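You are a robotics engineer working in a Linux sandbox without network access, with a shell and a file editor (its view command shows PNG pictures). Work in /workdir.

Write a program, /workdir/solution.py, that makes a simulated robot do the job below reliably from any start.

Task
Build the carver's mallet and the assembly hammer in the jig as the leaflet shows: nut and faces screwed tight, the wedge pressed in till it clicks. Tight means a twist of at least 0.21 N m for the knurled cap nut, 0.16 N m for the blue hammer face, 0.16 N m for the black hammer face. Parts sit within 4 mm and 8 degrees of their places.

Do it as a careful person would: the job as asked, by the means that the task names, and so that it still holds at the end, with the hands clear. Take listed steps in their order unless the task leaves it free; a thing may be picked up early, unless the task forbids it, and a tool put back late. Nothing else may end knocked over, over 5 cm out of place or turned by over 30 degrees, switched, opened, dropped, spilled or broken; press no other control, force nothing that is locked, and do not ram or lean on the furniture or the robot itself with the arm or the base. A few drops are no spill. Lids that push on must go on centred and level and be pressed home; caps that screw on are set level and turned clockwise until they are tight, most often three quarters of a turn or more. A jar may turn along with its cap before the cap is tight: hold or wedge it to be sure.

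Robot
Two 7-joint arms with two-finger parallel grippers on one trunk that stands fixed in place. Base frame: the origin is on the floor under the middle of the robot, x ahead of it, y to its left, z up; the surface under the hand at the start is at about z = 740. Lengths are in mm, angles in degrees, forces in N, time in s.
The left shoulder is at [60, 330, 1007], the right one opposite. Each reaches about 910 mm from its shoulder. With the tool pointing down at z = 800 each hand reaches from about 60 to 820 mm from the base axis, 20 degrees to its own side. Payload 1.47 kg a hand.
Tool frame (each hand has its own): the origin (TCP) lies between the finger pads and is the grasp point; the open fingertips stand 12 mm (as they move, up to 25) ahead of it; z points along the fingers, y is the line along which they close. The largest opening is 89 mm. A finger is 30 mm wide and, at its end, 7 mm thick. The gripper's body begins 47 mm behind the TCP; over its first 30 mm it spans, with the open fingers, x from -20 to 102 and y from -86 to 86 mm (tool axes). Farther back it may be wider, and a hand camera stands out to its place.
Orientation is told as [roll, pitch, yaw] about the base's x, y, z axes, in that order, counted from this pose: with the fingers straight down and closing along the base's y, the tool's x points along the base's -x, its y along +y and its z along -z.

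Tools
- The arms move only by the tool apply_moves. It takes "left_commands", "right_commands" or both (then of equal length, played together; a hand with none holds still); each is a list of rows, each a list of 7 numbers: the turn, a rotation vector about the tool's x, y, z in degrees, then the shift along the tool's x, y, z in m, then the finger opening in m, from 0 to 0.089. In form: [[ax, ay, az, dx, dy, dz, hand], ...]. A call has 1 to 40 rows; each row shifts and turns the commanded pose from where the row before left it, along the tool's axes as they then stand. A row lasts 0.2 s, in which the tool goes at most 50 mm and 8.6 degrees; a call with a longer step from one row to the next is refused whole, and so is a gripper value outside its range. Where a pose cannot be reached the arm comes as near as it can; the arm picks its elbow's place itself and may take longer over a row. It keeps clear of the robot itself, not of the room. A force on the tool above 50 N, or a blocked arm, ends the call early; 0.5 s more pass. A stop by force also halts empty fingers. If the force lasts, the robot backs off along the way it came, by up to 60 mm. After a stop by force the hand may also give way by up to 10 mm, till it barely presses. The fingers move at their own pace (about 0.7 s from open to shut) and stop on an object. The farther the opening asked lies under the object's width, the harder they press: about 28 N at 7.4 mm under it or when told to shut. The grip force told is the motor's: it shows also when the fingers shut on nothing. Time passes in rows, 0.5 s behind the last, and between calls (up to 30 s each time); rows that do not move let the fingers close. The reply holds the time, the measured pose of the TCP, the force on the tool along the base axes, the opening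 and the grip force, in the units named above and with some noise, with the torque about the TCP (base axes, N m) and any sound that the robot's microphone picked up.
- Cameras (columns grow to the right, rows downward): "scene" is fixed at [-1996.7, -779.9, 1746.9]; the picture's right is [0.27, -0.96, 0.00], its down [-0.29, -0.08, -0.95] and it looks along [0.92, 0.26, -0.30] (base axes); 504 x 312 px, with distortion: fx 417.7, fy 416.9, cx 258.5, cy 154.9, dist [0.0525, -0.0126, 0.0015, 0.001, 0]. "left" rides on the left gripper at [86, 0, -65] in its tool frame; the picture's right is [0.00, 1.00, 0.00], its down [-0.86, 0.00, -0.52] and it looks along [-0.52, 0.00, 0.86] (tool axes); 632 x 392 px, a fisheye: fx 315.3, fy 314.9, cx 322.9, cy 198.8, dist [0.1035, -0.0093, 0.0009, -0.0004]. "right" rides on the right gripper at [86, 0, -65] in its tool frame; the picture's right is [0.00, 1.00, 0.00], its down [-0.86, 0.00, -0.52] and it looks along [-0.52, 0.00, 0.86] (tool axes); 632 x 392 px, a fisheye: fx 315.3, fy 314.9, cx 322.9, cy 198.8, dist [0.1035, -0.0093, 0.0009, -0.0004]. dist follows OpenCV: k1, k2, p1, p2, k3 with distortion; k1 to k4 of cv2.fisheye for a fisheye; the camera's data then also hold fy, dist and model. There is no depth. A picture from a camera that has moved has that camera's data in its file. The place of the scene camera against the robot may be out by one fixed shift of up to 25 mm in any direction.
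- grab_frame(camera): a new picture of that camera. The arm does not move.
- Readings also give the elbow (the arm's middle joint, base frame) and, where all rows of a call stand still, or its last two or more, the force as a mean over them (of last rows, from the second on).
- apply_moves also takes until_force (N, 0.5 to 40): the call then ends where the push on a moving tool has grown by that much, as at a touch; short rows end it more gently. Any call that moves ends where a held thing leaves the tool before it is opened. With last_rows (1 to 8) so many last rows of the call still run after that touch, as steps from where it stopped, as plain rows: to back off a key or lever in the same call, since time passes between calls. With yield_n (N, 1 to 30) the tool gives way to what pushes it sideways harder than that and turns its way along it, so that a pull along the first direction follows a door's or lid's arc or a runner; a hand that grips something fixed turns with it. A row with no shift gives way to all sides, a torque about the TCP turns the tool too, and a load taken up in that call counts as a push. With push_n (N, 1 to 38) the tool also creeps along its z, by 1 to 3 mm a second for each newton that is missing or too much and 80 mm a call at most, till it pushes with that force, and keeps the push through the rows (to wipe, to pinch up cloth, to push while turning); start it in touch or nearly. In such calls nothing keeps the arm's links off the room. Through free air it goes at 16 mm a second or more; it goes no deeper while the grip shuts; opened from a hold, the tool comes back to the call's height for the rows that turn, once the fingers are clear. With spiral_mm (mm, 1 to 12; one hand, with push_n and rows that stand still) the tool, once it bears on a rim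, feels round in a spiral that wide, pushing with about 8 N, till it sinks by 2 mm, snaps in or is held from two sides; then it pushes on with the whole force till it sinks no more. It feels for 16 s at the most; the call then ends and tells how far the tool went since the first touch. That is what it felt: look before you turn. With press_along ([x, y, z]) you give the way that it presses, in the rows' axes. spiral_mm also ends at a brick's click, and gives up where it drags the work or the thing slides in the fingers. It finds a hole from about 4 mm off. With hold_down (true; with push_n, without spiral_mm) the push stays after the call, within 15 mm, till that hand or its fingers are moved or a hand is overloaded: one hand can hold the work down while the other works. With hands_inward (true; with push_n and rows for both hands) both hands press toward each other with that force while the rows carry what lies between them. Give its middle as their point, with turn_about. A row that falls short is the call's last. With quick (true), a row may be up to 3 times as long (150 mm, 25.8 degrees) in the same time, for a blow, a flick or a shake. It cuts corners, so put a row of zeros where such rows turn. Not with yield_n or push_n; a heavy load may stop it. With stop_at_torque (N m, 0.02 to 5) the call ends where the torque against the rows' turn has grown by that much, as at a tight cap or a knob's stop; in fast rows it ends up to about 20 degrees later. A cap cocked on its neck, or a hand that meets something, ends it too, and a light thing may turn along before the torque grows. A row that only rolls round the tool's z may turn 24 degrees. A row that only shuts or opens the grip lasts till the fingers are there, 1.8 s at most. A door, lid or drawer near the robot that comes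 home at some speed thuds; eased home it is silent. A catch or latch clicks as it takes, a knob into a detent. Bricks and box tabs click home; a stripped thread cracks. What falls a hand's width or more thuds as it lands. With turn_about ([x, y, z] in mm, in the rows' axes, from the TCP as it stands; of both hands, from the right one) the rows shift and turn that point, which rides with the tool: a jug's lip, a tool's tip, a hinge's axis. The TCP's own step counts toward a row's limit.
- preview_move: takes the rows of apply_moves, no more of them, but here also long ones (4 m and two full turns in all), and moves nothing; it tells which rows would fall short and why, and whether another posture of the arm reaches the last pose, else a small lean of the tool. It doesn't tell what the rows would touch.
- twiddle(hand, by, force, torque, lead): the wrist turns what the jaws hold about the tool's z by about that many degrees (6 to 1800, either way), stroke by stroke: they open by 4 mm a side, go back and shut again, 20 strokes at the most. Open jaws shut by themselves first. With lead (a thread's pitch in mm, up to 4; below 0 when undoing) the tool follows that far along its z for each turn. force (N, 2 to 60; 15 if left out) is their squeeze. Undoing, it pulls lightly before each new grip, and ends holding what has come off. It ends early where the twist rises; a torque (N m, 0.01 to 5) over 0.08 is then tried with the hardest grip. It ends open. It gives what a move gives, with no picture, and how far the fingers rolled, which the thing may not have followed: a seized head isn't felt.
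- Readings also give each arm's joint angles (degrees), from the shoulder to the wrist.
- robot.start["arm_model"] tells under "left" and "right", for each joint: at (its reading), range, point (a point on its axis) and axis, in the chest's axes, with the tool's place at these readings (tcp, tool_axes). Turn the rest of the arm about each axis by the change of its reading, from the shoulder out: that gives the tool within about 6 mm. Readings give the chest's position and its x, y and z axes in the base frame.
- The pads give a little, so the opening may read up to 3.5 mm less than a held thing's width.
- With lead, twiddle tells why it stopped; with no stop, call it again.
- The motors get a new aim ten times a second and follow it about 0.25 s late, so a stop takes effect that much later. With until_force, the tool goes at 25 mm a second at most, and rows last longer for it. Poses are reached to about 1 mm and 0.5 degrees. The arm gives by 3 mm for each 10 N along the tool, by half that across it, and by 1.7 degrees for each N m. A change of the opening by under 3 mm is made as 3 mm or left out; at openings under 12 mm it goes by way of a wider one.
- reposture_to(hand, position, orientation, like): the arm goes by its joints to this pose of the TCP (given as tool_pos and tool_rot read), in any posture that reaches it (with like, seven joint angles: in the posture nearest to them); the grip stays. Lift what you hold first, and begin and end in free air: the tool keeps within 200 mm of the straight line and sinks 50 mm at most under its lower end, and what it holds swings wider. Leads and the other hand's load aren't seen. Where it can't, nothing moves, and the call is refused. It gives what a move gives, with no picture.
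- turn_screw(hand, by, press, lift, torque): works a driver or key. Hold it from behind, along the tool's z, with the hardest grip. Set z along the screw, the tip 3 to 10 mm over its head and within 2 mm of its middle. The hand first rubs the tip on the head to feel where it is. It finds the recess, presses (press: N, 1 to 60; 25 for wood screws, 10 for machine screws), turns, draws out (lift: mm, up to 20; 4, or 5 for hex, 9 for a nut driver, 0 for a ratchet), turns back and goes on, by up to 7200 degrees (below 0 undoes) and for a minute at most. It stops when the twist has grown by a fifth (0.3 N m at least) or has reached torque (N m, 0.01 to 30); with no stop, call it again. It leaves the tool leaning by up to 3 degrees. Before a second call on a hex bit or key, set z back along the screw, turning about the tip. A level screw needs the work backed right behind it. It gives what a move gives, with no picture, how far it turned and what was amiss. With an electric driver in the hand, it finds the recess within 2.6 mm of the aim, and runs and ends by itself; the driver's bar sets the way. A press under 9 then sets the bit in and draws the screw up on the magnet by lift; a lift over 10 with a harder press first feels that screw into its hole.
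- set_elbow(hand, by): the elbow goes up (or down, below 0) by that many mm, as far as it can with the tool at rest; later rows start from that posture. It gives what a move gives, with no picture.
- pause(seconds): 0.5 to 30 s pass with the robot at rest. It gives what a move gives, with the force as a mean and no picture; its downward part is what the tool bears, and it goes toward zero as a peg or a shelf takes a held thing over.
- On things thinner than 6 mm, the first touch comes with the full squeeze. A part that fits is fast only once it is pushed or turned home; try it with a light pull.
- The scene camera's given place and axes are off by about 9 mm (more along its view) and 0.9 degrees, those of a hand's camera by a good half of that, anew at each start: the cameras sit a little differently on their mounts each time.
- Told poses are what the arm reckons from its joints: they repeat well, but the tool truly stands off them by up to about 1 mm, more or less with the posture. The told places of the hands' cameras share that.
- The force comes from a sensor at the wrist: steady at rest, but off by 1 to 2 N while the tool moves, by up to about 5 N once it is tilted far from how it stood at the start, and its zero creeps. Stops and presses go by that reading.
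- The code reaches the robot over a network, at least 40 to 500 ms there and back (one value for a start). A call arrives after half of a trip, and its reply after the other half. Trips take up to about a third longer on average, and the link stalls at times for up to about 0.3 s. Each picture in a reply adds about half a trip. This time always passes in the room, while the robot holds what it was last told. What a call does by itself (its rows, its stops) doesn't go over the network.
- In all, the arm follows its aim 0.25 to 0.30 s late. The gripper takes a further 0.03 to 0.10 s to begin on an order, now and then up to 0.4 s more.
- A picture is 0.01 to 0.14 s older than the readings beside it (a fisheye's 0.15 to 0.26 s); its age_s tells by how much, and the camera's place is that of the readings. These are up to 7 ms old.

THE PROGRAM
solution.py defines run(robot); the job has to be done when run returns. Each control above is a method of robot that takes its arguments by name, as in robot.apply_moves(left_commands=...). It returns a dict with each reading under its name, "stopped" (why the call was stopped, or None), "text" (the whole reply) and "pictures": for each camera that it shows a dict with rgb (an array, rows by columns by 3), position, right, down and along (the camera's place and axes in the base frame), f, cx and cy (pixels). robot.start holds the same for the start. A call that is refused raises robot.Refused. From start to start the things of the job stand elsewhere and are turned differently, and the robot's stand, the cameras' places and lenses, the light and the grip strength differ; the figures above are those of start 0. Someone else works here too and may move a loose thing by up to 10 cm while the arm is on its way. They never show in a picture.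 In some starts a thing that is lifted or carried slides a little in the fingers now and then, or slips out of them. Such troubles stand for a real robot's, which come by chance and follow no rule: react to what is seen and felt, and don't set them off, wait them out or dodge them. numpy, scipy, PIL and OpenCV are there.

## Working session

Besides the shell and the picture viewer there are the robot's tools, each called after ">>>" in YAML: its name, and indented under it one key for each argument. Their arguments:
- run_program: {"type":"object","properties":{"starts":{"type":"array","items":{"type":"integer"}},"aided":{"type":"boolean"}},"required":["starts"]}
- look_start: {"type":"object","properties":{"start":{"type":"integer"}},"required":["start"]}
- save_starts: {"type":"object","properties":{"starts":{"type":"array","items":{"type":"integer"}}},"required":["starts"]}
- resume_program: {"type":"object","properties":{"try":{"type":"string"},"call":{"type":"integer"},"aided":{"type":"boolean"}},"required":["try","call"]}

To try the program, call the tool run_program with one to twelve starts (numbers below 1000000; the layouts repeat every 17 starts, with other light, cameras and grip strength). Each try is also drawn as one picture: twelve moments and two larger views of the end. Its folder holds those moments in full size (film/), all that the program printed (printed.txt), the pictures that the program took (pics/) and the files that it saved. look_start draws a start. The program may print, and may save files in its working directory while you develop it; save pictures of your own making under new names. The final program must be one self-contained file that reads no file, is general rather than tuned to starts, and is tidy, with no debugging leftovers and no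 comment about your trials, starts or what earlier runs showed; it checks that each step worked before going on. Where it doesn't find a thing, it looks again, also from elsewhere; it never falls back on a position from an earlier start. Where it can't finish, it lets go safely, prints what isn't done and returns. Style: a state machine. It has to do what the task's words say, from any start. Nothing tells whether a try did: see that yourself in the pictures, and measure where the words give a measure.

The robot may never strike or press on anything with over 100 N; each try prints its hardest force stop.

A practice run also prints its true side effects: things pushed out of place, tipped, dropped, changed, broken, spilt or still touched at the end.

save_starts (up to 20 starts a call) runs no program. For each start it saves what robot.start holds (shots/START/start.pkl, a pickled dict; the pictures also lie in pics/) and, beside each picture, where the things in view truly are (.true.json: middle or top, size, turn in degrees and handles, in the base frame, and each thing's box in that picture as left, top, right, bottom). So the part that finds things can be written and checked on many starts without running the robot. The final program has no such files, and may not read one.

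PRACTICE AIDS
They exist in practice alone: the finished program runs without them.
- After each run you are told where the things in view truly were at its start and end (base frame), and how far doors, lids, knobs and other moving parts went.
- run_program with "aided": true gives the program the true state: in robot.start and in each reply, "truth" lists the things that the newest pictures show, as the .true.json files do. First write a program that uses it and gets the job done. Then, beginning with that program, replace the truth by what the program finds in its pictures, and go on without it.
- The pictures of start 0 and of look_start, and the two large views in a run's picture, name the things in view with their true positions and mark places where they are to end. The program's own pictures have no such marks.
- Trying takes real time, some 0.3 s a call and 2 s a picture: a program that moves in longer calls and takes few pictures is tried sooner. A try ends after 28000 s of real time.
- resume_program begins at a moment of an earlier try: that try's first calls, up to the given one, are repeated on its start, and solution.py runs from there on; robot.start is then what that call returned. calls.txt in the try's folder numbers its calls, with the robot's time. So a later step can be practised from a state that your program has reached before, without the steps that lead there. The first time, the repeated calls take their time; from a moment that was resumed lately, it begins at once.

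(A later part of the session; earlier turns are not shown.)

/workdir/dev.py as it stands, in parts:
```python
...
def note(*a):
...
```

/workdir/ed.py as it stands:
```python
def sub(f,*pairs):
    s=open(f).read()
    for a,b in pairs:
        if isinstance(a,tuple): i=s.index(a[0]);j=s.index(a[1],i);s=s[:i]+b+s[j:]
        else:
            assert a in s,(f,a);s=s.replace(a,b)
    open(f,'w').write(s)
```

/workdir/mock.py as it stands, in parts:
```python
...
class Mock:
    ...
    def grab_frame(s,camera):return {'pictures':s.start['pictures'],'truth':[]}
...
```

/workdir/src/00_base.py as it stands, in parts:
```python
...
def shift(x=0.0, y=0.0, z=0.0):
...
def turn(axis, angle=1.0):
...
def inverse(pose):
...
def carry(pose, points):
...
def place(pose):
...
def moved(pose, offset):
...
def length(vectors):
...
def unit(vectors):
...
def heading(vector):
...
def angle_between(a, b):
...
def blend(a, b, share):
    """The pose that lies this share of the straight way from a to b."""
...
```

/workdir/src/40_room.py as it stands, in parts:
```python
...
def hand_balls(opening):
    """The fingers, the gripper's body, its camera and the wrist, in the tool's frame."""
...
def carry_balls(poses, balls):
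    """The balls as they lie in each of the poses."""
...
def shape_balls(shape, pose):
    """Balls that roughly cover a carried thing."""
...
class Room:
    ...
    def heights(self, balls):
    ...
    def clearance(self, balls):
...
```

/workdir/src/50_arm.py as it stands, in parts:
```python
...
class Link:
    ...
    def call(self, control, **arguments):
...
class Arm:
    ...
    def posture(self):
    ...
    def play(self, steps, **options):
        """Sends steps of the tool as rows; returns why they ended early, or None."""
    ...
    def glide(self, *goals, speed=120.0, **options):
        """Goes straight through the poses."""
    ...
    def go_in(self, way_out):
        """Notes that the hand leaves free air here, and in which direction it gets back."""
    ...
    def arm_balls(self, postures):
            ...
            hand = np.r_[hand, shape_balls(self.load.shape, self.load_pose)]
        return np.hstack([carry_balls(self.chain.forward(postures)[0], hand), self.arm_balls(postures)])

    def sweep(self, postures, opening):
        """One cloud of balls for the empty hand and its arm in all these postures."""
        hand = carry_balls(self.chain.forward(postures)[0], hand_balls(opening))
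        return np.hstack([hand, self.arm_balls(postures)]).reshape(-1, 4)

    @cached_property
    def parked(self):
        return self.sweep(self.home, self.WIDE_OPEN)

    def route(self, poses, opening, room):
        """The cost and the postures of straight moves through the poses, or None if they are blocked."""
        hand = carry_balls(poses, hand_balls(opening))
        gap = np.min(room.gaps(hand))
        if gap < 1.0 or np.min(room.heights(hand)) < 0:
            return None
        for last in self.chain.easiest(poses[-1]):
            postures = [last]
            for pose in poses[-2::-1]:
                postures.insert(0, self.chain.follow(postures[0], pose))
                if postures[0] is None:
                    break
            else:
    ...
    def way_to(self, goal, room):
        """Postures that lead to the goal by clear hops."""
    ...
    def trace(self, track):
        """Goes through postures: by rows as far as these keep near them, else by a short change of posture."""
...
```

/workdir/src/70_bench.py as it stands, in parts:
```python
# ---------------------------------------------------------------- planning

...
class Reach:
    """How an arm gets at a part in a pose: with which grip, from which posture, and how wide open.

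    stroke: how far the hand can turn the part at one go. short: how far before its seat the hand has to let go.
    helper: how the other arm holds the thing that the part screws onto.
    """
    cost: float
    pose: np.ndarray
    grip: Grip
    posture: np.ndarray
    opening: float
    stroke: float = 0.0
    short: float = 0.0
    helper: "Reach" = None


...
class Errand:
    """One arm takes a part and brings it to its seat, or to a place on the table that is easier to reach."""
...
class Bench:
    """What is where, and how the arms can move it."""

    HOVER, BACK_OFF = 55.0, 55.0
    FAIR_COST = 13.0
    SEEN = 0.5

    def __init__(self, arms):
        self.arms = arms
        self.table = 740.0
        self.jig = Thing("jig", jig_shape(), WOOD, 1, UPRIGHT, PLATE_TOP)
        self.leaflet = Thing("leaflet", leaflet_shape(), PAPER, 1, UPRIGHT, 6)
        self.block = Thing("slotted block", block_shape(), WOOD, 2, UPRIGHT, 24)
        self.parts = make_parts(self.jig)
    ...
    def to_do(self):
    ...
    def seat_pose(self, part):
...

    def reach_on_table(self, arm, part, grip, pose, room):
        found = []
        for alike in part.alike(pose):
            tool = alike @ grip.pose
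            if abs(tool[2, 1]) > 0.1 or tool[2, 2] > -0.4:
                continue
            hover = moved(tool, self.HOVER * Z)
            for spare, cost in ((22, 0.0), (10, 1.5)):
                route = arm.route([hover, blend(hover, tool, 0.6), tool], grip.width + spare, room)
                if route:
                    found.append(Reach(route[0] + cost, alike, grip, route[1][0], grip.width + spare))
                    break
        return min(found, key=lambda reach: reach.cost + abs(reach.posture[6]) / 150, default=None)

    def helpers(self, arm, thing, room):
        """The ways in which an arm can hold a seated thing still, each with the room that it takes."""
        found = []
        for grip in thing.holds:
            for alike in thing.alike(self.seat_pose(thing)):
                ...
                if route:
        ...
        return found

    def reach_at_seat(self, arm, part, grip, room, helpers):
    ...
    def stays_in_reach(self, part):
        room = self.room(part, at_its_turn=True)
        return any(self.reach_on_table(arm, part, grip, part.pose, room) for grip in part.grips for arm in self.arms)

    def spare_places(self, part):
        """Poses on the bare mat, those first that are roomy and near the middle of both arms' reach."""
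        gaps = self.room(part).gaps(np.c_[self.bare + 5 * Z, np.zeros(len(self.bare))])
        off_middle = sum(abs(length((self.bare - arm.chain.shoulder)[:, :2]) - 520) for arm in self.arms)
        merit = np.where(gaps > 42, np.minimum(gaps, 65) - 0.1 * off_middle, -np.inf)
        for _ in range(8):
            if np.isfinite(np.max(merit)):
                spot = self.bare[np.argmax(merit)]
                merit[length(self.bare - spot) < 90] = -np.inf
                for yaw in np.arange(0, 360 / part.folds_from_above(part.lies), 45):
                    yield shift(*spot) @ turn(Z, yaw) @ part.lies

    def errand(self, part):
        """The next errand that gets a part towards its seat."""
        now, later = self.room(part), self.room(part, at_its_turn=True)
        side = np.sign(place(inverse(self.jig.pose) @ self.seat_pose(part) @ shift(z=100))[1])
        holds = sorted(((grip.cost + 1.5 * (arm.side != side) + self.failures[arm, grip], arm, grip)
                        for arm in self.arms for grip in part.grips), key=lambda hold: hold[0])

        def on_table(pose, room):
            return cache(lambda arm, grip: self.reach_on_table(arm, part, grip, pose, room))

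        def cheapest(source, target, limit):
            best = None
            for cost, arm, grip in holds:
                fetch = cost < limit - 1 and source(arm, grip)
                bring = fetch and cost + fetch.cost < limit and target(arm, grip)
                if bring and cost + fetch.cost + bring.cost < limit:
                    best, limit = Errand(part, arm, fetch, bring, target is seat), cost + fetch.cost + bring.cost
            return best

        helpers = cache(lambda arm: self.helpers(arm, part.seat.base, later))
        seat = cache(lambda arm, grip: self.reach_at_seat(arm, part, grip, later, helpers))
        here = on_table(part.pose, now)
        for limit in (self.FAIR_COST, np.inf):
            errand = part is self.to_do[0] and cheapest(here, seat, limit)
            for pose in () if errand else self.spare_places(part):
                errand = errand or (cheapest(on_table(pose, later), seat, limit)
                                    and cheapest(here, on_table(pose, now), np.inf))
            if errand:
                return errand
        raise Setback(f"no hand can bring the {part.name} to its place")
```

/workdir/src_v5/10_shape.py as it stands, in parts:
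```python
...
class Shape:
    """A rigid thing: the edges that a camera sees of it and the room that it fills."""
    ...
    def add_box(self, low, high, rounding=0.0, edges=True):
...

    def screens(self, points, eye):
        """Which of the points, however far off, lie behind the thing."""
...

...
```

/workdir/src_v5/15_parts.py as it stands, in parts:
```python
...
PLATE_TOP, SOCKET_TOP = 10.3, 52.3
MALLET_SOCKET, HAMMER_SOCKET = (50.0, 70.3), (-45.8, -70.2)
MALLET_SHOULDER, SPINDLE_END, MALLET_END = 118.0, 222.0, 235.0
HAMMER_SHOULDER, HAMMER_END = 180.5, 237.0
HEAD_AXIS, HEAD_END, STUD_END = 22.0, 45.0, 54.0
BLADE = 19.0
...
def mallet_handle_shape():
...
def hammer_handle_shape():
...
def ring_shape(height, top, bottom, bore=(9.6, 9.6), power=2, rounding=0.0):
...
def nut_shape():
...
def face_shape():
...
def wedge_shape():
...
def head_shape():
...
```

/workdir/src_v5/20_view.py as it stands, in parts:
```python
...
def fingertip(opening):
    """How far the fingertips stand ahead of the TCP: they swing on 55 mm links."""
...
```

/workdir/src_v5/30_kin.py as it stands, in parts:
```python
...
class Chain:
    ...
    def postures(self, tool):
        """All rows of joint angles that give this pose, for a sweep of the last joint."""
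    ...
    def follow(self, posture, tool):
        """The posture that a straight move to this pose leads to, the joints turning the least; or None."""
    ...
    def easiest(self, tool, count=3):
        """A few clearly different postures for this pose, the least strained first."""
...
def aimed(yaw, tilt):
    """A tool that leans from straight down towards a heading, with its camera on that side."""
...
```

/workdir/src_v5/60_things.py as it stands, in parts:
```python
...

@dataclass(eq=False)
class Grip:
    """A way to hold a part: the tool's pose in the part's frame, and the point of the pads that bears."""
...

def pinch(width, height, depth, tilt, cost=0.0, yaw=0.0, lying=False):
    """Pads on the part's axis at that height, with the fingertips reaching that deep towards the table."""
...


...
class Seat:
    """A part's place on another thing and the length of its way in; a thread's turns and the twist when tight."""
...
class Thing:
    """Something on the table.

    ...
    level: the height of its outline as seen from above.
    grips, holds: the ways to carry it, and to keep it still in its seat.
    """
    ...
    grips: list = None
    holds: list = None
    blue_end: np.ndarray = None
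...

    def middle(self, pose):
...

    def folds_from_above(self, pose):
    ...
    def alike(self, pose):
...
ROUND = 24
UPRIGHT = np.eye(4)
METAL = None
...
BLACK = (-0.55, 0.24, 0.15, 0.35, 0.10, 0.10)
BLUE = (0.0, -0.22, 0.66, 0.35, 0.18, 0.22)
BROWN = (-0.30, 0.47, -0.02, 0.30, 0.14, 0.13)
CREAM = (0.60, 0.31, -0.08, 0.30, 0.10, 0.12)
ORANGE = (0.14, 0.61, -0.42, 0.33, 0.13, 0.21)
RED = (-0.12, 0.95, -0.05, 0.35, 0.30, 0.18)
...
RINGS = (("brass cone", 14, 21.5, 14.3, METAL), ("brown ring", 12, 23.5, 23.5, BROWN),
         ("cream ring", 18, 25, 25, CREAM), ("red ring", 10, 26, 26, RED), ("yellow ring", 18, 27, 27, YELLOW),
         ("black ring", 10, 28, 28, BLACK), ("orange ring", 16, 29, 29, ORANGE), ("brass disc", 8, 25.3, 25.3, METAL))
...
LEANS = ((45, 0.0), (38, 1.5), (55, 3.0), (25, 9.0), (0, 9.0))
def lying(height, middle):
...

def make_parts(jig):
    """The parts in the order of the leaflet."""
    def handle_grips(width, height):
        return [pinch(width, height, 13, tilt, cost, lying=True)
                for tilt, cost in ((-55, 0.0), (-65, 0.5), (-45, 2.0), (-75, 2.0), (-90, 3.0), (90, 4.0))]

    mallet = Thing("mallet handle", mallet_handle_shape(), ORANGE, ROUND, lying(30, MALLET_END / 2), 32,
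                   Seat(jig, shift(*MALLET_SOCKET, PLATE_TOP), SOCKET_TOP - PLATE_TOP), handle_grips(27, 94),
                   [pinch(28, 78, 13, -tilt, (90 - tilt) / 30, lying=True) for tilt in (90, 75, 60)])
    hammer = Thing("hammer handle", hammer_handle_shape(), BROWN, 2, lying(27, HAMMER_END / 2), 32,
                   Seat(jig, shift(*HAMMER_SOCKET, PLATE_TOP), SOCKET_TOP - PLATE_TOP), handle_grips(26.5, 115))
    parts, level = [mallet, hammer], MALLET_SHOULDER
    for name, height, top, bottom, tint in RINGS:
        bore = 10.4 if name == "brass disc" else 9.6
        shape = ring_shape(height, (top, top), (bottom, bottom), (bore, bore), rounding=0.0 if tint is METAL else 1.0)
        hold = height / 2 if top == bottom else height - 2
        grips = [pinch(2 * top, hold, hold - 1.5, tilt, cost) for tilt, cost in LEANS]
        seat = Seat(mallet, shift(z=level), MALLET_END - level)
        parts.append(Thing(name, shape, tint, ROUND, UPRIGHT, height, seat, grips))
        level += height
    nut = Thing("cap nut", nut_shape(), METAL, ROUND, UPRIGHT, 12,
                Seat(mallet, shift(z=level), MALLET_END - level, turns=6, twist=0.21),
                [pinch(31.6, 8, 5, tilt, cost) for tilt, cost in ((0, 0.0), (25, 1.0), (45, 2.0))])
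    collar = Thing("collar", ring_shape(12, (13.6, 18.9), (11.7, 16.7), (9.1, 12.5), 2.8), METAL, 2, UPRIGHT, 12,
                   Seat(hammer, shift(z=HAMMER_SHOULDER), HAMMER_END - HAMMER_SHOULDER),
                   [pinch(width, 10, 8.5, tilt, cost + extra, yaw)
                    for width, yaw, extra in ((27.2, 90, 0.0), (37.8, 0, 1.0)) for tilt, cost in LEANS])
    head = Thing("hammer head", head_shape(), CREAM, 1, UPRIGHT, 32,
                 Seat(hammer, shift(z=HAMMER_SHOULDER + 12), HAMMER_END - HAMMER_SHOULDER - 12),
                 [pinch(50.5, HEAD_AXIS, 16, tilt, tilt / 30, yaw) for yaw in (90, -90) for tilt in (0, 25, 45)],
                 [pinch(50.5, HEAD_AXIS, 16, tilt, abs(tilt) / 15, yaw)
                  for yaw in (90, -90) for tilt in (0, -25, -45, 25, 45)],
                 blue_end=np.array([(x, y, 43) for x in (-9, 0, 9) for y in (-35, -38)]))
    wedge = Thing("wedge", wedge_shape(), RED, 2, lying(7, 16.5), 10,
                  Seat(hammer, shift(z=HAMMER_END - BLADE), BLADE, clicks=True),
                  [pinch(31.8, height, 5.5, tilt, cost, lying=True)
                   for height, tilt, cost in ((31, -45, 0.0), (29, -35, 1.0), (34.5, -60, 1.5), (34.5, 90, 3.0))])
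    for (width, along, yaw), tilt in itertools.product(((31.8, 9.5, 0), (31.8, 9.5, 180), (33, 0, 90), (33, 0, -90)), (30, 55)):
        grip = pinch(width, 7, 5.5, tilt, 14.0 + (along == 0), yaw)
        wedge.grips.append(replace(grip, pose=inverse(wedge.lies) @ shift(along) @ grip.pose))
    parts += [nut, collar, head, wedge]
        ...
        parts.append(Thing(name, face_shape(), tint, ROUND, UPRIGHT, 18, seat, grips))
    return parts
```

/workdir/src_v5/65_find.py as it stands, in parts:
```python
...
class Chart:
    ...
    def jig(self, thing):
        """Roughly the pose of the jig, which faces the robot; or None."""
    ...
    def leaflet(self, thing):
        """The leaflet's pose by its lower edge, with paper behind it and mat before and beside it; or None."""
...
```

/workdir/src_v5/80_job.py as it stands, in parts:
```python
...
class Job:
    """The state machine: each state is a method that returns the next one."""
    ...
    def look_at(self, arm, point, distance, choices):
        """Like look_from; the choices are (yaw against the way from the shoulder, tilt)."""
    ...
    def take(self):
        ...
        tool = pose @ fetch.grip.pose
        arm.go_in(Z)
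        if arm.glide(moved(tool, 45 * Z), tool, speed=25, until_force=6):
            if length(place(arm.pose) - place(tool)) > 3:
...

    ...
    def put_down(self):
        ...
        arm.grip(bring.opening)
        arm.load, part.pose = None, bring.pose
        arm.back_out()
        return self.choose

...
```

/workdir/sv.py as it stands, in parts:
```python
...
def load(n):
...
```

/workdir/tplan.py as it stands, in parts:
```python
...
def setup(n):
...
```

```bash
cd /workdir && cat > e1.py <<'E'
exec(open('ed.py').read())
sub('src/10_shape.py',('''    def screens(self''','''    @cached_property
    def surface(self):
        return np.concatenate([self.edges[:, :3]] + [grid.reshape(-1, 3) for grid, _ in self.skins])

    def lowered(self, pose, level):
        """The pose, moved up or down till the thing touches that level."""
        return moved(pose, (level - np.min(carry(pose, self.surface)[:, 2])) * Z)

    def screens(self'''))
sub('src/60_things.py',(('def pinch(','@dataclass(eq=False)\nclass Seat'),'''def waist(height, yaw=0.0, pitch=0.0, roll=0.0):
    """A frame on a part's axis: fingers come down its z and close along its y."""
    return shift(z=height) @ turn(Z, yaw) @ turn(Y, pitch) @ turn(X, roll)


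def pinch(width, frame, depth, lean, cost):
    """Pads on a waist, with the tool leaning so far and the fingertips reaching that deep below it."""
    inset = depth / (abs(np.sin(np.radians(lean))) + np.cos(np.radians(lean)))
    point = np.array([-np.sign(lean) * max(15 - inset, 0), 0, fingertip(width) - inset])
    return Grip(frame @ aimed(0, lean) @ shift(*-point), width, point, cost)


def all_round(depth, *waists):
    """Grips from every side on each (width, frame, cost)."""
    return [pinch(width, frame @ turn(Y, pitch), depth, lean, cost + abs(lean) / 40)
            for width, frame, cost in waists for pitch in (0, 90, 180, 270) for lean in (0, -20, -35, 25, 45, 53, 60)]


def way_up(tool):
    """The most upward direction in which open fingers leave a part alone."""
    return unit(Z - tool[:3, 1] * tool[2, 1])


'''),
("    grips, holds: the ways to carry it, and to keep it still in its seat.","    grips, spare_grips, holds: the ways to carry it to its seat, to move it on the table, and to keep it still."),
("    holds: list = None","    spare_grips: list = None\n    holds: list = None"),
(('def make_parts','# ---------------------------------------------------------'[:0]+'    return parts'),'''def make_parts(jig):
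    """The parts in the order of the leaflet."""
    def handle_grips(width, height):
        ways = (90, 35, 0.0), (90, 25, 0.5), (90, 45, 2.0), (90, 15, 2.0), (90, 0, 3.0), (-90, 0, 4.0)
        return [pinch(width, waist(height, pitch=pitch), depth, lean, cost + extra)
                for pitch, lean, cost in ways for depth, extra in ((13, 0.0), (9, 2.0))]

    def handle_waists(*sizes):
        return all_round(9, *[(width, waist(height, yaw), cost) for width, height, yaw, cost in sizes])

    mallet = Thing("mallet handle", mallet_handle_shape(), ORANGE, ROUND, lying(30, MALLET_END / 2), 32,
                   Seat(jig, shift(*MALLET_SOCKET, PLATE_TOP), SOCKET_TOP - PLATE_TOP), handle_grips(27, 94),
                   handle_waists((27, 90, 0, 0.0), (31.5, 55, 0, 3.0), (18, 138, 0, 5.0)),
                   [pinch(28, waist(78, pitch=90), 13, lean, lean / 30) for lean in (0, 15, 30)])
    hammer = Thing("hammer handle", hammer_handle_shape(), BROWN, 2, lying(27, HAMMER_END / 2), 32,
                   Seat(jig, shift(*HAMMER_SOCKET, PLATE_TOP), SOCKET_TOP - PLATE_TOP), handle_grips(26.5, 115),
                   handle_waists((27, 105, 0, 0.0), (20, 105, 90, 2.0), (31, 65, 0, 3.0), (24.5, 150, 0, 3.0)))
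    parts, level = [mallet, hammer], MALLET_SHOULDER
    for name, height, top, bottom, tint in RINGS:
        bore = 10.4 if name == "brass disc" else 9.6
        shape = ring_shape(height, (top, top), (bottom, bottom), (bore, bore), rounding=0.0 if tint is METAL else 1.0)
        hold = height / 2 if top == bottom else height - 2
        parts.append(Thing(name, shape, tint, ROUND, UPRIGHT, height, Seat(mallet, shift(z=level), MALLET_END - level),
                           [pinch(2 * top, waist(hold), hold - 1.5, lean, cost) for lean, cost in LEANS],
                           all_round(height / 2 - 1.5, (2 * top, waist(height / 2), 0.0))))
        level += height
    nut = Thing("cap nut", nut_shape(), METAL, ROUND, UPRIGHT, 12,
                Seat(mallet, shift(z=level), MALLET_END - level, turns=6, twist=0.21),
                [pinch(31.6, waist(8), 5, lean, cost) for lean, cost in ((0, 0.0), (25, 1.0), (45, 2.0))],
                all_round(5, (31.6, waist(7), 0.0)))
    collar = Thing("collar", ring_shape(12, (13.6, 18.9), (11.7, 16.7), (9.1, 12.5), 2.8), METAL, 2, UPRIGHT, 12,
                   Seat(hammer, shift(z=HAMMER_SHOULDER), HAMMER_END - HAMMER_SHOULDER),
                   [pinch(width, waist(10, yaw), 8.5, lean, cost + extra)
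                    for width, yaw, extra in ((27.2, 90, 0.0), (37.8, 0, 1.0)) for lean, cost in LEANS],
                   all_round(4.5, (27.2, waist(6, 90), 0.0), (37.8, waist(6), 1.0)))
    head = Thing("hammer head", head_shape(), CREAM, 1, UPRIGHT, 32,
                 Seat(hammer, shift(z=HAMMER_SHOULDER + 12), HAMMER_END - HAMMER_SHOULDER - 12),
                 [pinch(50.5, waist(HEAD_AXIS, yaw), 16, lean, lean / 30) for yaw in (90, -90) for lean in (0, 25, 45)],
                 all_round(12, *[(44 if roll == 90 else 50.5, waist(HEAD_AXIS, yaw, roll=roll), abs(roll) / 40)
                                 for yaw in (90, -90) for roll in (0, 40, -40, 90)]),
                 [pinch(50.5, waist(HEAD_AXIS, yaw), 16, lean, abs(lean) / 15)
                  for yaw in (90, -90) for lean in (0, -25, -45, 25, 45)],
                 blue_end=np.array([(x, y, 43) for x in (-9, 0, 9) for y in (-35, -38)]))
    ways = (31, 90, 45, 0.0), (29, 90, 55, 1.0), (34.5, 90, 30, 1.5), (34.5, -90, 0, 3.0)
    wedge = Thing("wedge", wedge_shape(), RED, 2, lying(7, 16.5), 10,
                  Seat(hammer, shift(z=HAMMER_END - BLADE), BLADE, clicks=True),
                  [pinch(31.8, waist(height, pitch=pitch), 5.5, lean, cost) for height, pitch, lean, cost in ways],
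                  all_round(5.5, (31.8, waist(26), 0.0), (13.8, waist(26, 90), 1.0),
                            (33, waist(16.5, roll=90), 2.0), (33, waist(16.5, roll=-90), 2.0)))
    parts += [nut, collar, head, wedge]
    for name, tint, end in (("black face", BLACK, 1), ("blue face", BLUE, -1)):
        seat = Seat(head, shift(0, end * HEAD_END, HEAD_AXIS) @ turn(X, -90 * end), STUD_END - HEAD_END,
                    turns=4, twist=0.16)
        grips = [pinch(45.8, waist(13), 10, lean, cost) for lean, cost in ((0, 0.0), (25, 8.0), (45, 12.0))]
        parts.append(Thing(name, face_shape(), tint, ROUND, UPRIGHT, 18, seat, grips, all_round(9, (45.8, waist(12), 0))))
'''))
sub('src/70_bench.py',(('    def reach_on_table','    def helpers'),'''    def reach_on_table(self, arm, grip, poses, room):
        """The easiest way to get at a part in one of these poses."""
        found = []
        for pose in poses:
            tool = pose @ grip.pose
            if abs(tool[2, 1]) > 0.75 or tool[2, 2] > -0.15:
                continue
            hover = moved(tool, self.HOVER * way_up(tool))
            for spare, cost in ((22, 0.0), (10, 1.5)):
                route = arm.route([hover, blend(hover, tool, 0.6), tool], grip.width + spare, room)
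                if route:
                    cost += route[0] + 15 * abs(tool[2, 1])
                    found.append(Reach(cost, pose, grip, route[1][0], grip.width + spare))
                    break
        return min(found, key=lambda reach: reach.cost + abs(reach.posture[6]) / 150, default=None)

    def reach_to_lay(self, arm, part, grip, pose, room):
        """Like reach_on_table. Where the hand would be in the table, the part is let go tipped, to topple over."""
        def tipped(alike, angle):
            tool = alike @ grip.pose
            centre, axis = shift(*part.middle(alike)), unit(np.cross(Z, tool[:3, 2] - 0.01 * tool[:3, 0]))
            down = part.shape.lowered(centre @ turn(axis, angle) @ inverse(centre) @ alike, self.table)
            drop = max(0.5 - np.min(room.heights(carry_balls(down @ grip.pose, hand_balls(grip.width + 10)))), 0)
            return [moved(down, drop * Z)] if drop < 7 + min(angle, 45) / 3 else []

        for angle in range(0, 180, 15):
            poses = [each for alike in part.alike(pose) for each in tipped(alike, angle)]
            if reach := self.reach_on_table(arm, grip, poses, room):
                return replace(reach, cost=reach.cost + angle / 3, tipped=angle)
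        return None

'''),
("    helper: how the other","    tipped: how far it is tipped as it is laid down. helper: how the other"),
("    helper: \"Reach\" = None","    helper: \"Reach\" = None\n    tipped: float = 0.0"),
("        return any(self.reach_on_table(arm, part, grip, part.pose, room) for grip in part.grips for arm in self.arms)",
"        return any(self.reach_on_table(arm, grip, part.alike(part.pose), room)\n                   for grip in part.grips + part.spare_grips for arm in self.arms)"),
(('    def spare_places','    def errand'),'''    def spare_places(self, part):
        """Poses on the bare mat, those first that are roomy and near the middle of both arms' reach."""
        room = self.room(part)
        gaps = room.gaps(np.c_[self.bare + 5 * Z, np.zeros(len(self.bare))])
        off_middle = sum(abs(length((self.bare - arm.chain.shoulder)[:, :2]) - 520) for arm in self.arms)
        merit = np.where(gaps > 42, np.minimum(gaps, 65) - 0.1 * off_middle, -np.inf)
        for _ in range(16):
            if np.isfinite(np.max(merit)):
                spot = self.bare[np.argmax(merit)]
                merit[length(self.bare - spot) < 90] = -np.inf
                for yaw in np.arange(0, 360 / part.folds_from_above(part.lies), 45):
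                    pose = part.shape.lowered(shift(*spot) @ turn(Z, yaw) @ part.lies, self.table)
                    balls = shape_balls(part.shape, pose)
                    if np.min(room.gaps(balls)) > 8 and np.max(np.min(cdist(balls[:, :3], self.bare), axis=1)) < 60:
                        yield pose

'''),
(('        holds = sorted(','            if errand:'),'''
        def on_table(pose, room):
            return cache(lambda arm, grip: self.reach_on_table(arm, grip, part.alike(pose), room))

        def laid(pose):
            return lambda arm, grip: self.reach_to_lay(arm, part, grip, pose, now)

        def cheapest(source, target, limit):
            holds = [(grip.cost + 1.5 * (arm.side != side) + self.failures[arm, grip], arm, grip)
                     for arm in self.arms for grip in (part.grips if target is seat else part.spare_grips)]
            best = None
            for cost, arm, grip in sorted(holds, key=lambda hold: hold[0]):
                fetch = cost < limit - 1 and source(arm, grip)
                bring = fetch and cost + fetch.cost < limit and target(arm, grip)
                if bring and cost + fetch.cost + bring.cost < limit:
                    best, limit = Errand(part, arm, fetch, bring, target is seat), cost + fetch.cost + bring.cost
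            return best

        helpers = cache(lambda arm: self.helpers(arm, part.seat.base, later))
        seat = cache(lambda arm, grip: self.reach_at_seat(arm, part, grip, later, helpers))
        here = on_table(part.pose, now)
        for limit in (self.FAIR_COST, np.inf):
            errand = part is self.to_do[0] and cheapest(here, seat, limit)
            for pose in () if errand else self.spare_places(part):
                errand = errand or (cheapest(on_table(pose, later), seat, limit)
                                    and cheapest(here, laid(pose), 2.5 * limit))
'''))
sub('src/80_job.py',('''        arm.go_in(Z)
        if arm.glide(moved(tool, 45 * Z), tool''','''        arm.go_in(way_up(tool))
        if arm.glide(moved(tool, 45 * way_up(tool)), tool'''),
('''        arm.go_in(Z)
        arm.glide(moved(tool, 40 * Z), moved''','''        arm.go_in(way_up(tool))
        arm.glide(moved(tool, 40 * way_up(tool)), moved'''),
("        arm.load, part.pose = None, bring.pose\n","        arm.load, part.pose = None, None if bring.tipped else part.shape.lowered(bring.pose, self.bench.table)\n"))
E
python3 e1.py; cat > tfar.py <<'E'
# tfar.py mode layouts : planner on displaced (far) or fallen (odd) parts
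exec(open('tplan.py').read().split('if __name__')[0])
mode=sys.argv[1]
for n in map(int,sys.argv[2:]):
    link,arms,b=setup(n);o=[];R=np.random.default_rng(n);J=place(b.jig.pose);cnt=Counter();slow=0
    for p in b.parts[2:]:
        if not b.stays_in_reach(p):e=b.errand(p);p.pose=e.bring.pose;o.append('stage '+p.name)
    for p in b.parts:
        p0=p.pose;room=b.room(p);k=0
        for _ in range(60):
            d=carry(turn(Z,R.uniform(0,360)),(R.uniform(70,100) if mode=='far' else R.uniform(10,70),0,0));c=shift(*p.middle(p0))
            rot=turn(Z,R.uniform(-40,40));tag=''
            if mode=='odd':
                ax,an=((Y,90),(X,90),(X,180))[R.integers(3)] if p.name in('brass cone','cap nut','collar','black face','blue face','wedge') else (Y,R.choice([45,90])) if 'head' in p.name else (Y,90)
                pose=turn(Z,R.uniform(0,360))@turn(ax,an);pose=p.shape.lowered(moved(pose,p.middle(p0)+d-p.middle(pose)),740);tag='%s%d'%('XY'[ax is Y],an)
            else:pose=p.shape.lowered(moved(c@rot@inverse(c)@p0,d),740)
            if room.gaps(np.c_[carry(pose,p.shape.surface),0*p.shape.surface[:,0]]).min()<(12 if mode=='far' else 2) or p.middle(pose)[0]<J[0]-225:continue
            p.pose=pose;t=time.time()
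            try:
                e=b.errand(p);cnt['direct' if e.to_seat else 'relay']+=1
                if mode=='odd' and e.bring.tipped or e.bring.tipped:o.append('%s %s t%d d%.0f'%(p.name[:7],tag,e.bring.tipped,carry(e.bring.pose,p.shape.surface)[:,2].min()-740))
            except Setback:cnt['FAIL']+=1;o.append('**%s %s %s'%(p.name,tag,p.middle(pose)[:2].round()))
            slow=max(slow,time.time()-t);k+=1
            if k>=(2 if mode=='far' else 1):break
        b.done.append(p);p.pose=b.seat_pose(p)
    print(n,J[:2].round(),'slow %.0f'%slow,dict(cnt),' | '.join(o),flush=True)
E
time (python3 tfar.py far 0 2 4 6 > o1.txt 2>&1 &  python3 tfar.py odd 1 3 5  > o2.txt 2>&1; wait); cat o1.txt o2.txt
```

```text
0 [620. -50.] slow 5 {'direct': 20, 'FAIL': 2, 'relay': 4} stage cream ring | **yellow ring  [870.  35.] | **yellow ring  [866.  66.]
2 [ 620. -100.] slow 10 {'direct': 23, 'FAIL': 2, 'relay': 3} **yellow ring  [902. -81.] | **blue face  [ 959. -275.]
4 [570.   0.] slow 3 {'direct': 25, 'relay': 2} 
6 [570.  50.] slow 3 {'direct': 26, 'relay': 2} 
1 [ 520. -150.] slow 7 {'direct': 7, 'relay': 7} yellow  Y90 t30 d0 | hammer  Y45 t15 d0 | wedge X180 t15 d9 | blue fa X180 t75 d13
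3 [620.   0.] slow 4 {'relay': 9, 'direct': 5} cream r Y90 t15 d6 | black r Y90 t15 d10 | brass d Y90 t15 d12 | hammer  Y45 t15 d0 | black f X90 t45 d0 | blue fa X180 t75 d13
5 [570. -50.] slow 6 {'direct': 8, 'relay': 6} collar X90 t60 d11 | hammer  Y45 t15 d0 | blue fa X180 t75 d13
real	1m34.522s
user	2m34.789s
sys	0m3.452s
```

```bash
cd /workdir && cat > e1.py <<'E'
exec(open('ed.py').read())
sub('src/70_bench.py',("for angle in range(0, 180, 15):","for angle in (0, 15, 30, 45, 90, 120, 150):"),
("if drop < 7 + min(angle, 45) / 3 else","if drop < 7 + angle % 90 / 4 else"))
E
python3 e1.py; cat > t11.py <<'E'
exec(open('tplan.py').read().split('if __name__')[0])
for n,name,xy in ((0,'yellow ring',(870,35)),(2,'yellow ring',(902,-81)),(2,'blue face',(959,-275))):
  link,arms,b=setup(n)
  for p in b.parts:
    if p.name==name:break
    b.done.append(p);p.pose=b.seat_pose(p)
  print(n,name,place(p.pose),'leaflet',place(b.leaflet.pose),heading(b.leaflet.pose[:3,0]))
  p.pose=shift(*xy,740);room=b.room(p)
  for a in arms:
    for g in p.spare_grips[:7]:
      o=[]
      for al in p.alike(p.pose):
        t=al@g.pose;hv=moved(t,55*Z);hb=carry_balls([hv,t],hand_balls(g.width+10));gap=room.gaps(hb).min();qs=a.chain.postures(t)
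        if len(qs):o.append('%d:g%.0f h%.0f/a%.0f,%.0f'%(heading(t[:3,0]),gap,room.heights(hb).min(),room.clearance(a.arm_balls(np.array(a.chain.easiest(t)))).max(),room.clearance(a.arm_balls(qs)).max()))
      if o:print(' ',a.hand,round(angle_between(g.pose[:3,2],-Z)),' '.join(o))
E
python3 t11.py; python3 - <<'E'
import pickle,numpy as np
L=pickle.load(open('/workdir/layouts.pkl','rb'))
for n in range(17):
    l=L[n];print(n,l['jig'][:2,3].round(),[(k,p[:2,3].round().tolist()) for k,p in l.items() if k!='leaflet' and min(np.hypot(p[0,3]-60,p[1,3]-s) for s in(330,-330))>750])
E
```

```text
0 yellow ring [818. -15. 740.] leaflet [741.54 346.63 740.  ] -6.35022756601527
  left 45 -30:g-9 h5/a24,24 -14:g-2 h5/a-2,-2
  left 53 0:g-52 h4/a-49,-49 -45:g-38 h4/a7,7 -30:g-15 h4/a24,26 -14:g-7 h4/a-8,-8
  left 60 0:g-48 h4/a-55,-55 -45:g-45 h4/a6,6 -30:g-19 h4/a13,13 -14:g-6 h4/a-6,-6
2 yellow ring [823. -40. 740.] leaflet [818.51 271.79 740.  ] -3.3368668564374833
  right 60 0:g-24 h4/a-63,-55 14:g-11 h4/a-49,-49 29:g-10 h4/a-53,-42
2 blue face [ 869. -235.  740.] leaflet [818.51 271.79 740.  ] -3.3368668564374833
0 [620. -50.] [('yellow ring', [818.0, -15.0])]
1 [ 520. -150.] []
2 [ 620. -100.] [('yellow ring', [823.0, -40.0]), ('cap nut', [794.0, -118.0]), ('blue face', [869.0, -235.0])]
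3 [620.   0.] [('blue face', [815.0, -129.0])]
4 [570.   0.] []
5 [570. -50.] [('collar', [793.0, -58.0])]
6 [570.  50.] []
7 [470. -50.] []
8 [ 620. -100.] [('cream ring', [773.0, 1.0])]
9 [520. -50.] []
10 [570.   0.] []
11 [520. -50.] []
12 [ 620. -100.] [('cream ring', [790.0, -33.0])]
13 [570.  50.] [('cream ring', [761.0, -43.0])]
14 [570. -50.] []
15 [570.   0.] []
16 [520.   0.] []
```

```bash
cd /workdir && cat > e1.py <<'E'
exec(open('ed.py').read())
sub('src/70_bench.py',("""                   for grip in part.grips + part.spare_grips for arm in self.arms)""",
"""                   for grip in part.grips + part.spare_grips for arm in self.arms
                   if length((part.middle(part.pose) - arm.chain.shoulder)[:2]) < self.FAIR_REACH)"""),
("    FAIR_COST = 13.0\n","    FAIR_COST, FAIR_REACH = 13.0, 755.0\n"))
E
python3 e1.py; cat > x_drop.py <<'E'

R = None
def x_bring(self):
    global R
    e, b = self.errand, self.bench; arm, part = e.arm, e.part
    if R is None: R = np.random.default_rng(int(abs(self.link.robot.start['left_tool_pos'][0]) * 10)); R.keep = 0 if False else None
E
cat > x_drop.py <<'E'

RS = {}
TN={'mallet handle':'round mallet handle','hammer handle':'oval hammer handle','cap nut':'knurled cap nut','collar':'oval steel collar','hammer head':'banded hammer head','wedge':'red wedge','black face':'black hammer face','blue face':'blue hammer face'}
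tn=lambda k:TN.get(k,k.replace(' ring',' head ring'))
old_bring = Job.bring
def x_bring(self):
    e, b, spy = self.errand, self.bench, self.link.robot; arm, part = e.arm, e.part
    if not RS: RS['r'] = np.random.default_rng(int(abs(spy.start['left_tool_pos'][0]) * 10)); RS['h'] = RS['r'].random() < .4
    R = RS['r']
    if 'handle' in part.name and not RS['h']: return old_bring(self)
    u = R.random(); mode = 'lift' if u < .35 else 'carry'
    if mode == 'lift':
        d = unit(arm.pose[:3, 0] * (1, 1, 0)); p = arm.pose; g = moved(p, R.uniform(25, 48) * d); s = inverse(p) @ g
        if b.room().clearance(carry_balls(moved(p, 100 * d), hand_balls(80)))[0] < 10 or arm.chain.follow(arm.posture, moved(p, 100 * d)) is None or b.room().clearance(arm.arm_balls(arm.chain.follow(arm.posture, moved(p, 100 * d))))[0] < 10: mode = 'carry'
        else:
            arm.asked = e.fetch.grip.width + 12; arm.play([s, s])
    if mode == 'carry':
        w = [arm.posture, *arm.way_to(e.bring.posture, b.room())]
        q = np.concatenate([np.linspace(x, y, int(abs(x - y).max() / 5) + 2)[1:] for x, y in itertools.pairwise(w)])
        arm.trace(q[:max(1, int(len(q) * R.uniform(0.1, 1.1)))]); arm.grip(e.fetch.grip.width + 12)
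    note('DROP', part.name, mode, place(arm.pose)); arm.load = None; self.link.call('pause', seconds=2)
    spy.tag = ('search', part.name, mode, tuple(place(arm.pose)), tuple(part.middle(e.fetch.pose)))
    below = np.r_[place(arm.pose)[:2], b.table]
    t = next((t for t in spy.robot.grab_frame(camera='scene')['truth'] if t['name'] == tn(part.name)), None); CALLS[0] += 1
    try:
        for yaw in (-50, 50): self.look_at(arm, below, 280, [(s * yaw, tilt) for s in (1, 0.4, 2, 3) for tilt in (20, 40, 0)])
        t = next((t for v in VIEWS[-2:] for t in v['truth'] if t['name'] == tn(part.name)), t)
        note('TRUTH', part.name, t)
        if t and t['centre'][2] > 735:
            spy.tag = ('close',) + spy.tag[1:]
            for yaw in (80, 0, -80): self.look_at(arm, np.array(t['centre'], float), 215, [(yaw + s, tilt) for tilt in (20, 0, 40) for s in (0, 30, -30)])
    except Setback as s: note('X', s)
    if t:
        s = Shape(); h = 25 if 'handle' not in part.name else 60; s.add_box((-h, -h, 0), (h, h, t['foot_top_z'][1] - 740), edges=False); b.rests.append((s, shift(*t['centre'][:2], 740)))
    part.pose = b.seat_pose(part); b.parts.remove(part); self.setbacks = 0
    return self.choose
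Job.bring = x_bring
old_rec = Job.recover
def x_rec(self):
    if self.setbacks > 2 and self.bench.to_do and len(self.bench.bare):
        p = (self.bench.missing or self.bench.to_do)[0]; p.pose = self.bench.seat_pose(p); self.bench.parts.remove(p); self.setbacks = 0; note('SKIP', p.name)
    return old_rec(self)
Job.recover = x_rec
E
python3 mk.py --with x_drop.py && (python3 ttrav.py 0 2 4 6 8 10 > o1.txt 2>&1 &  python3 ttrav.py 1 3 5 7 9 11 > o2.txt 2>&1; wait); cat o1.txt o2.txt | cut -c1-330
```

```text
0 35s slow 2.1 sim 452 {'rows': 1222, 'calls': 173, 'repost': 66, 'maxhop': 21} relay cream ring | relay yellow ring | cap n l25 6 s120 h60 | relay black face | black l0 7 s120 h0 | relay blue face | blue  r0 6 s200 h25
2 31s slow 1.3 sim 464 {'rows': 1149, 'calls': 185, 'repost': 80, 'maxhop': 21} relay yellow ring | relay cap nut | relay blue face | cap n l25 6 s120 h60 | relay black face | black l0 7 s120 h0 | blue  r0 6 s200 h25
4 29s slow 1.9 sim 415 {'rows': 1059, 'calls': 165, 'repost': 67, 'maxhop': 20} cap n l0 5 s200 h60 | relay black face | black l0 7 s120 h0 | blue  r0 5 s200 h0
6 26s slow 1.5 sim 463 {'rows': 1153, 'calls': 180, 'repost': 81, 'maxhop': 22} cap n l0 5 s200 h60 | relay black face | black l0 8 s80 h0 | blue  r0 5 s200 h0
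8 26s slow 2.1 sim 444 {'rows': 1168, 'calls': 167, 'repost': 72, 'maxhop': 22} relay cream ring | cap n l25 6 s120 h60 | relay black face | black l0 7 s120 h0 | blue  r0 6 s200 h25
10 22s slow 0.8 sim 401 {'rows': 1045, 'calls': 160, 'repost': 61, 'maxhop': 19} cap n l0 5 s200 h60 | relay black face | black l0 7 s120 h0 | blue  r0 5 s200 h0
1 29s slow 2.1 sim 421 {'rows': 1062, 'calls': 167, 'repost': 70, 'maxhop': 22} cap n r0 5 s200 h60 | relay black face | black l0 7 s120 h0 | blue  r0 6 s200 h25
3 28s slow 3.0 sim 448 {'rows': 1149, 'calls': 174, 'repost': 74, 'maxhop': 22} relay blue face | cap n l25 6 s120 h60 | relay black face | black l0 8 s80 h0 | blue  r0 5 s200 h0
5 26s slow 0.9 sim 479 {'rows': 1202, 'calls': 184, 'repost': 84, 'maxhop': 23} relay collar | cap n l25 6 s120 h60 | relay black face | black l0 7 s120 h0 | blue  r0 5 s200 h0
7 29s slow 2.2 sim 437 {'rows': 1121, 'calls': 170, 'repost': 72, 'maxhop': 22} cap n l0 5 s200 h60 | relay black face | black l0 7 s120 h0 | blue  r0 5 s200 h0
9 26s slow 1.1 sim 409 {'rows': 1065, 'calls': 161, 'repost': 64, 'maxhop': 21} cap n l0 5 s200 h60 | relay black face | black l0 8 s120 h0 | blue  r0 5 s200 h0
11 27s slow 1.4 sim 423 {'rows': 1037, 'calls': 166, 'repost': 76, 'maxhop': 20} cap n l0 5 s200 h60 | relay black face | black l0 8 s120 h0 | blue  r0 5 s200 h0
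```

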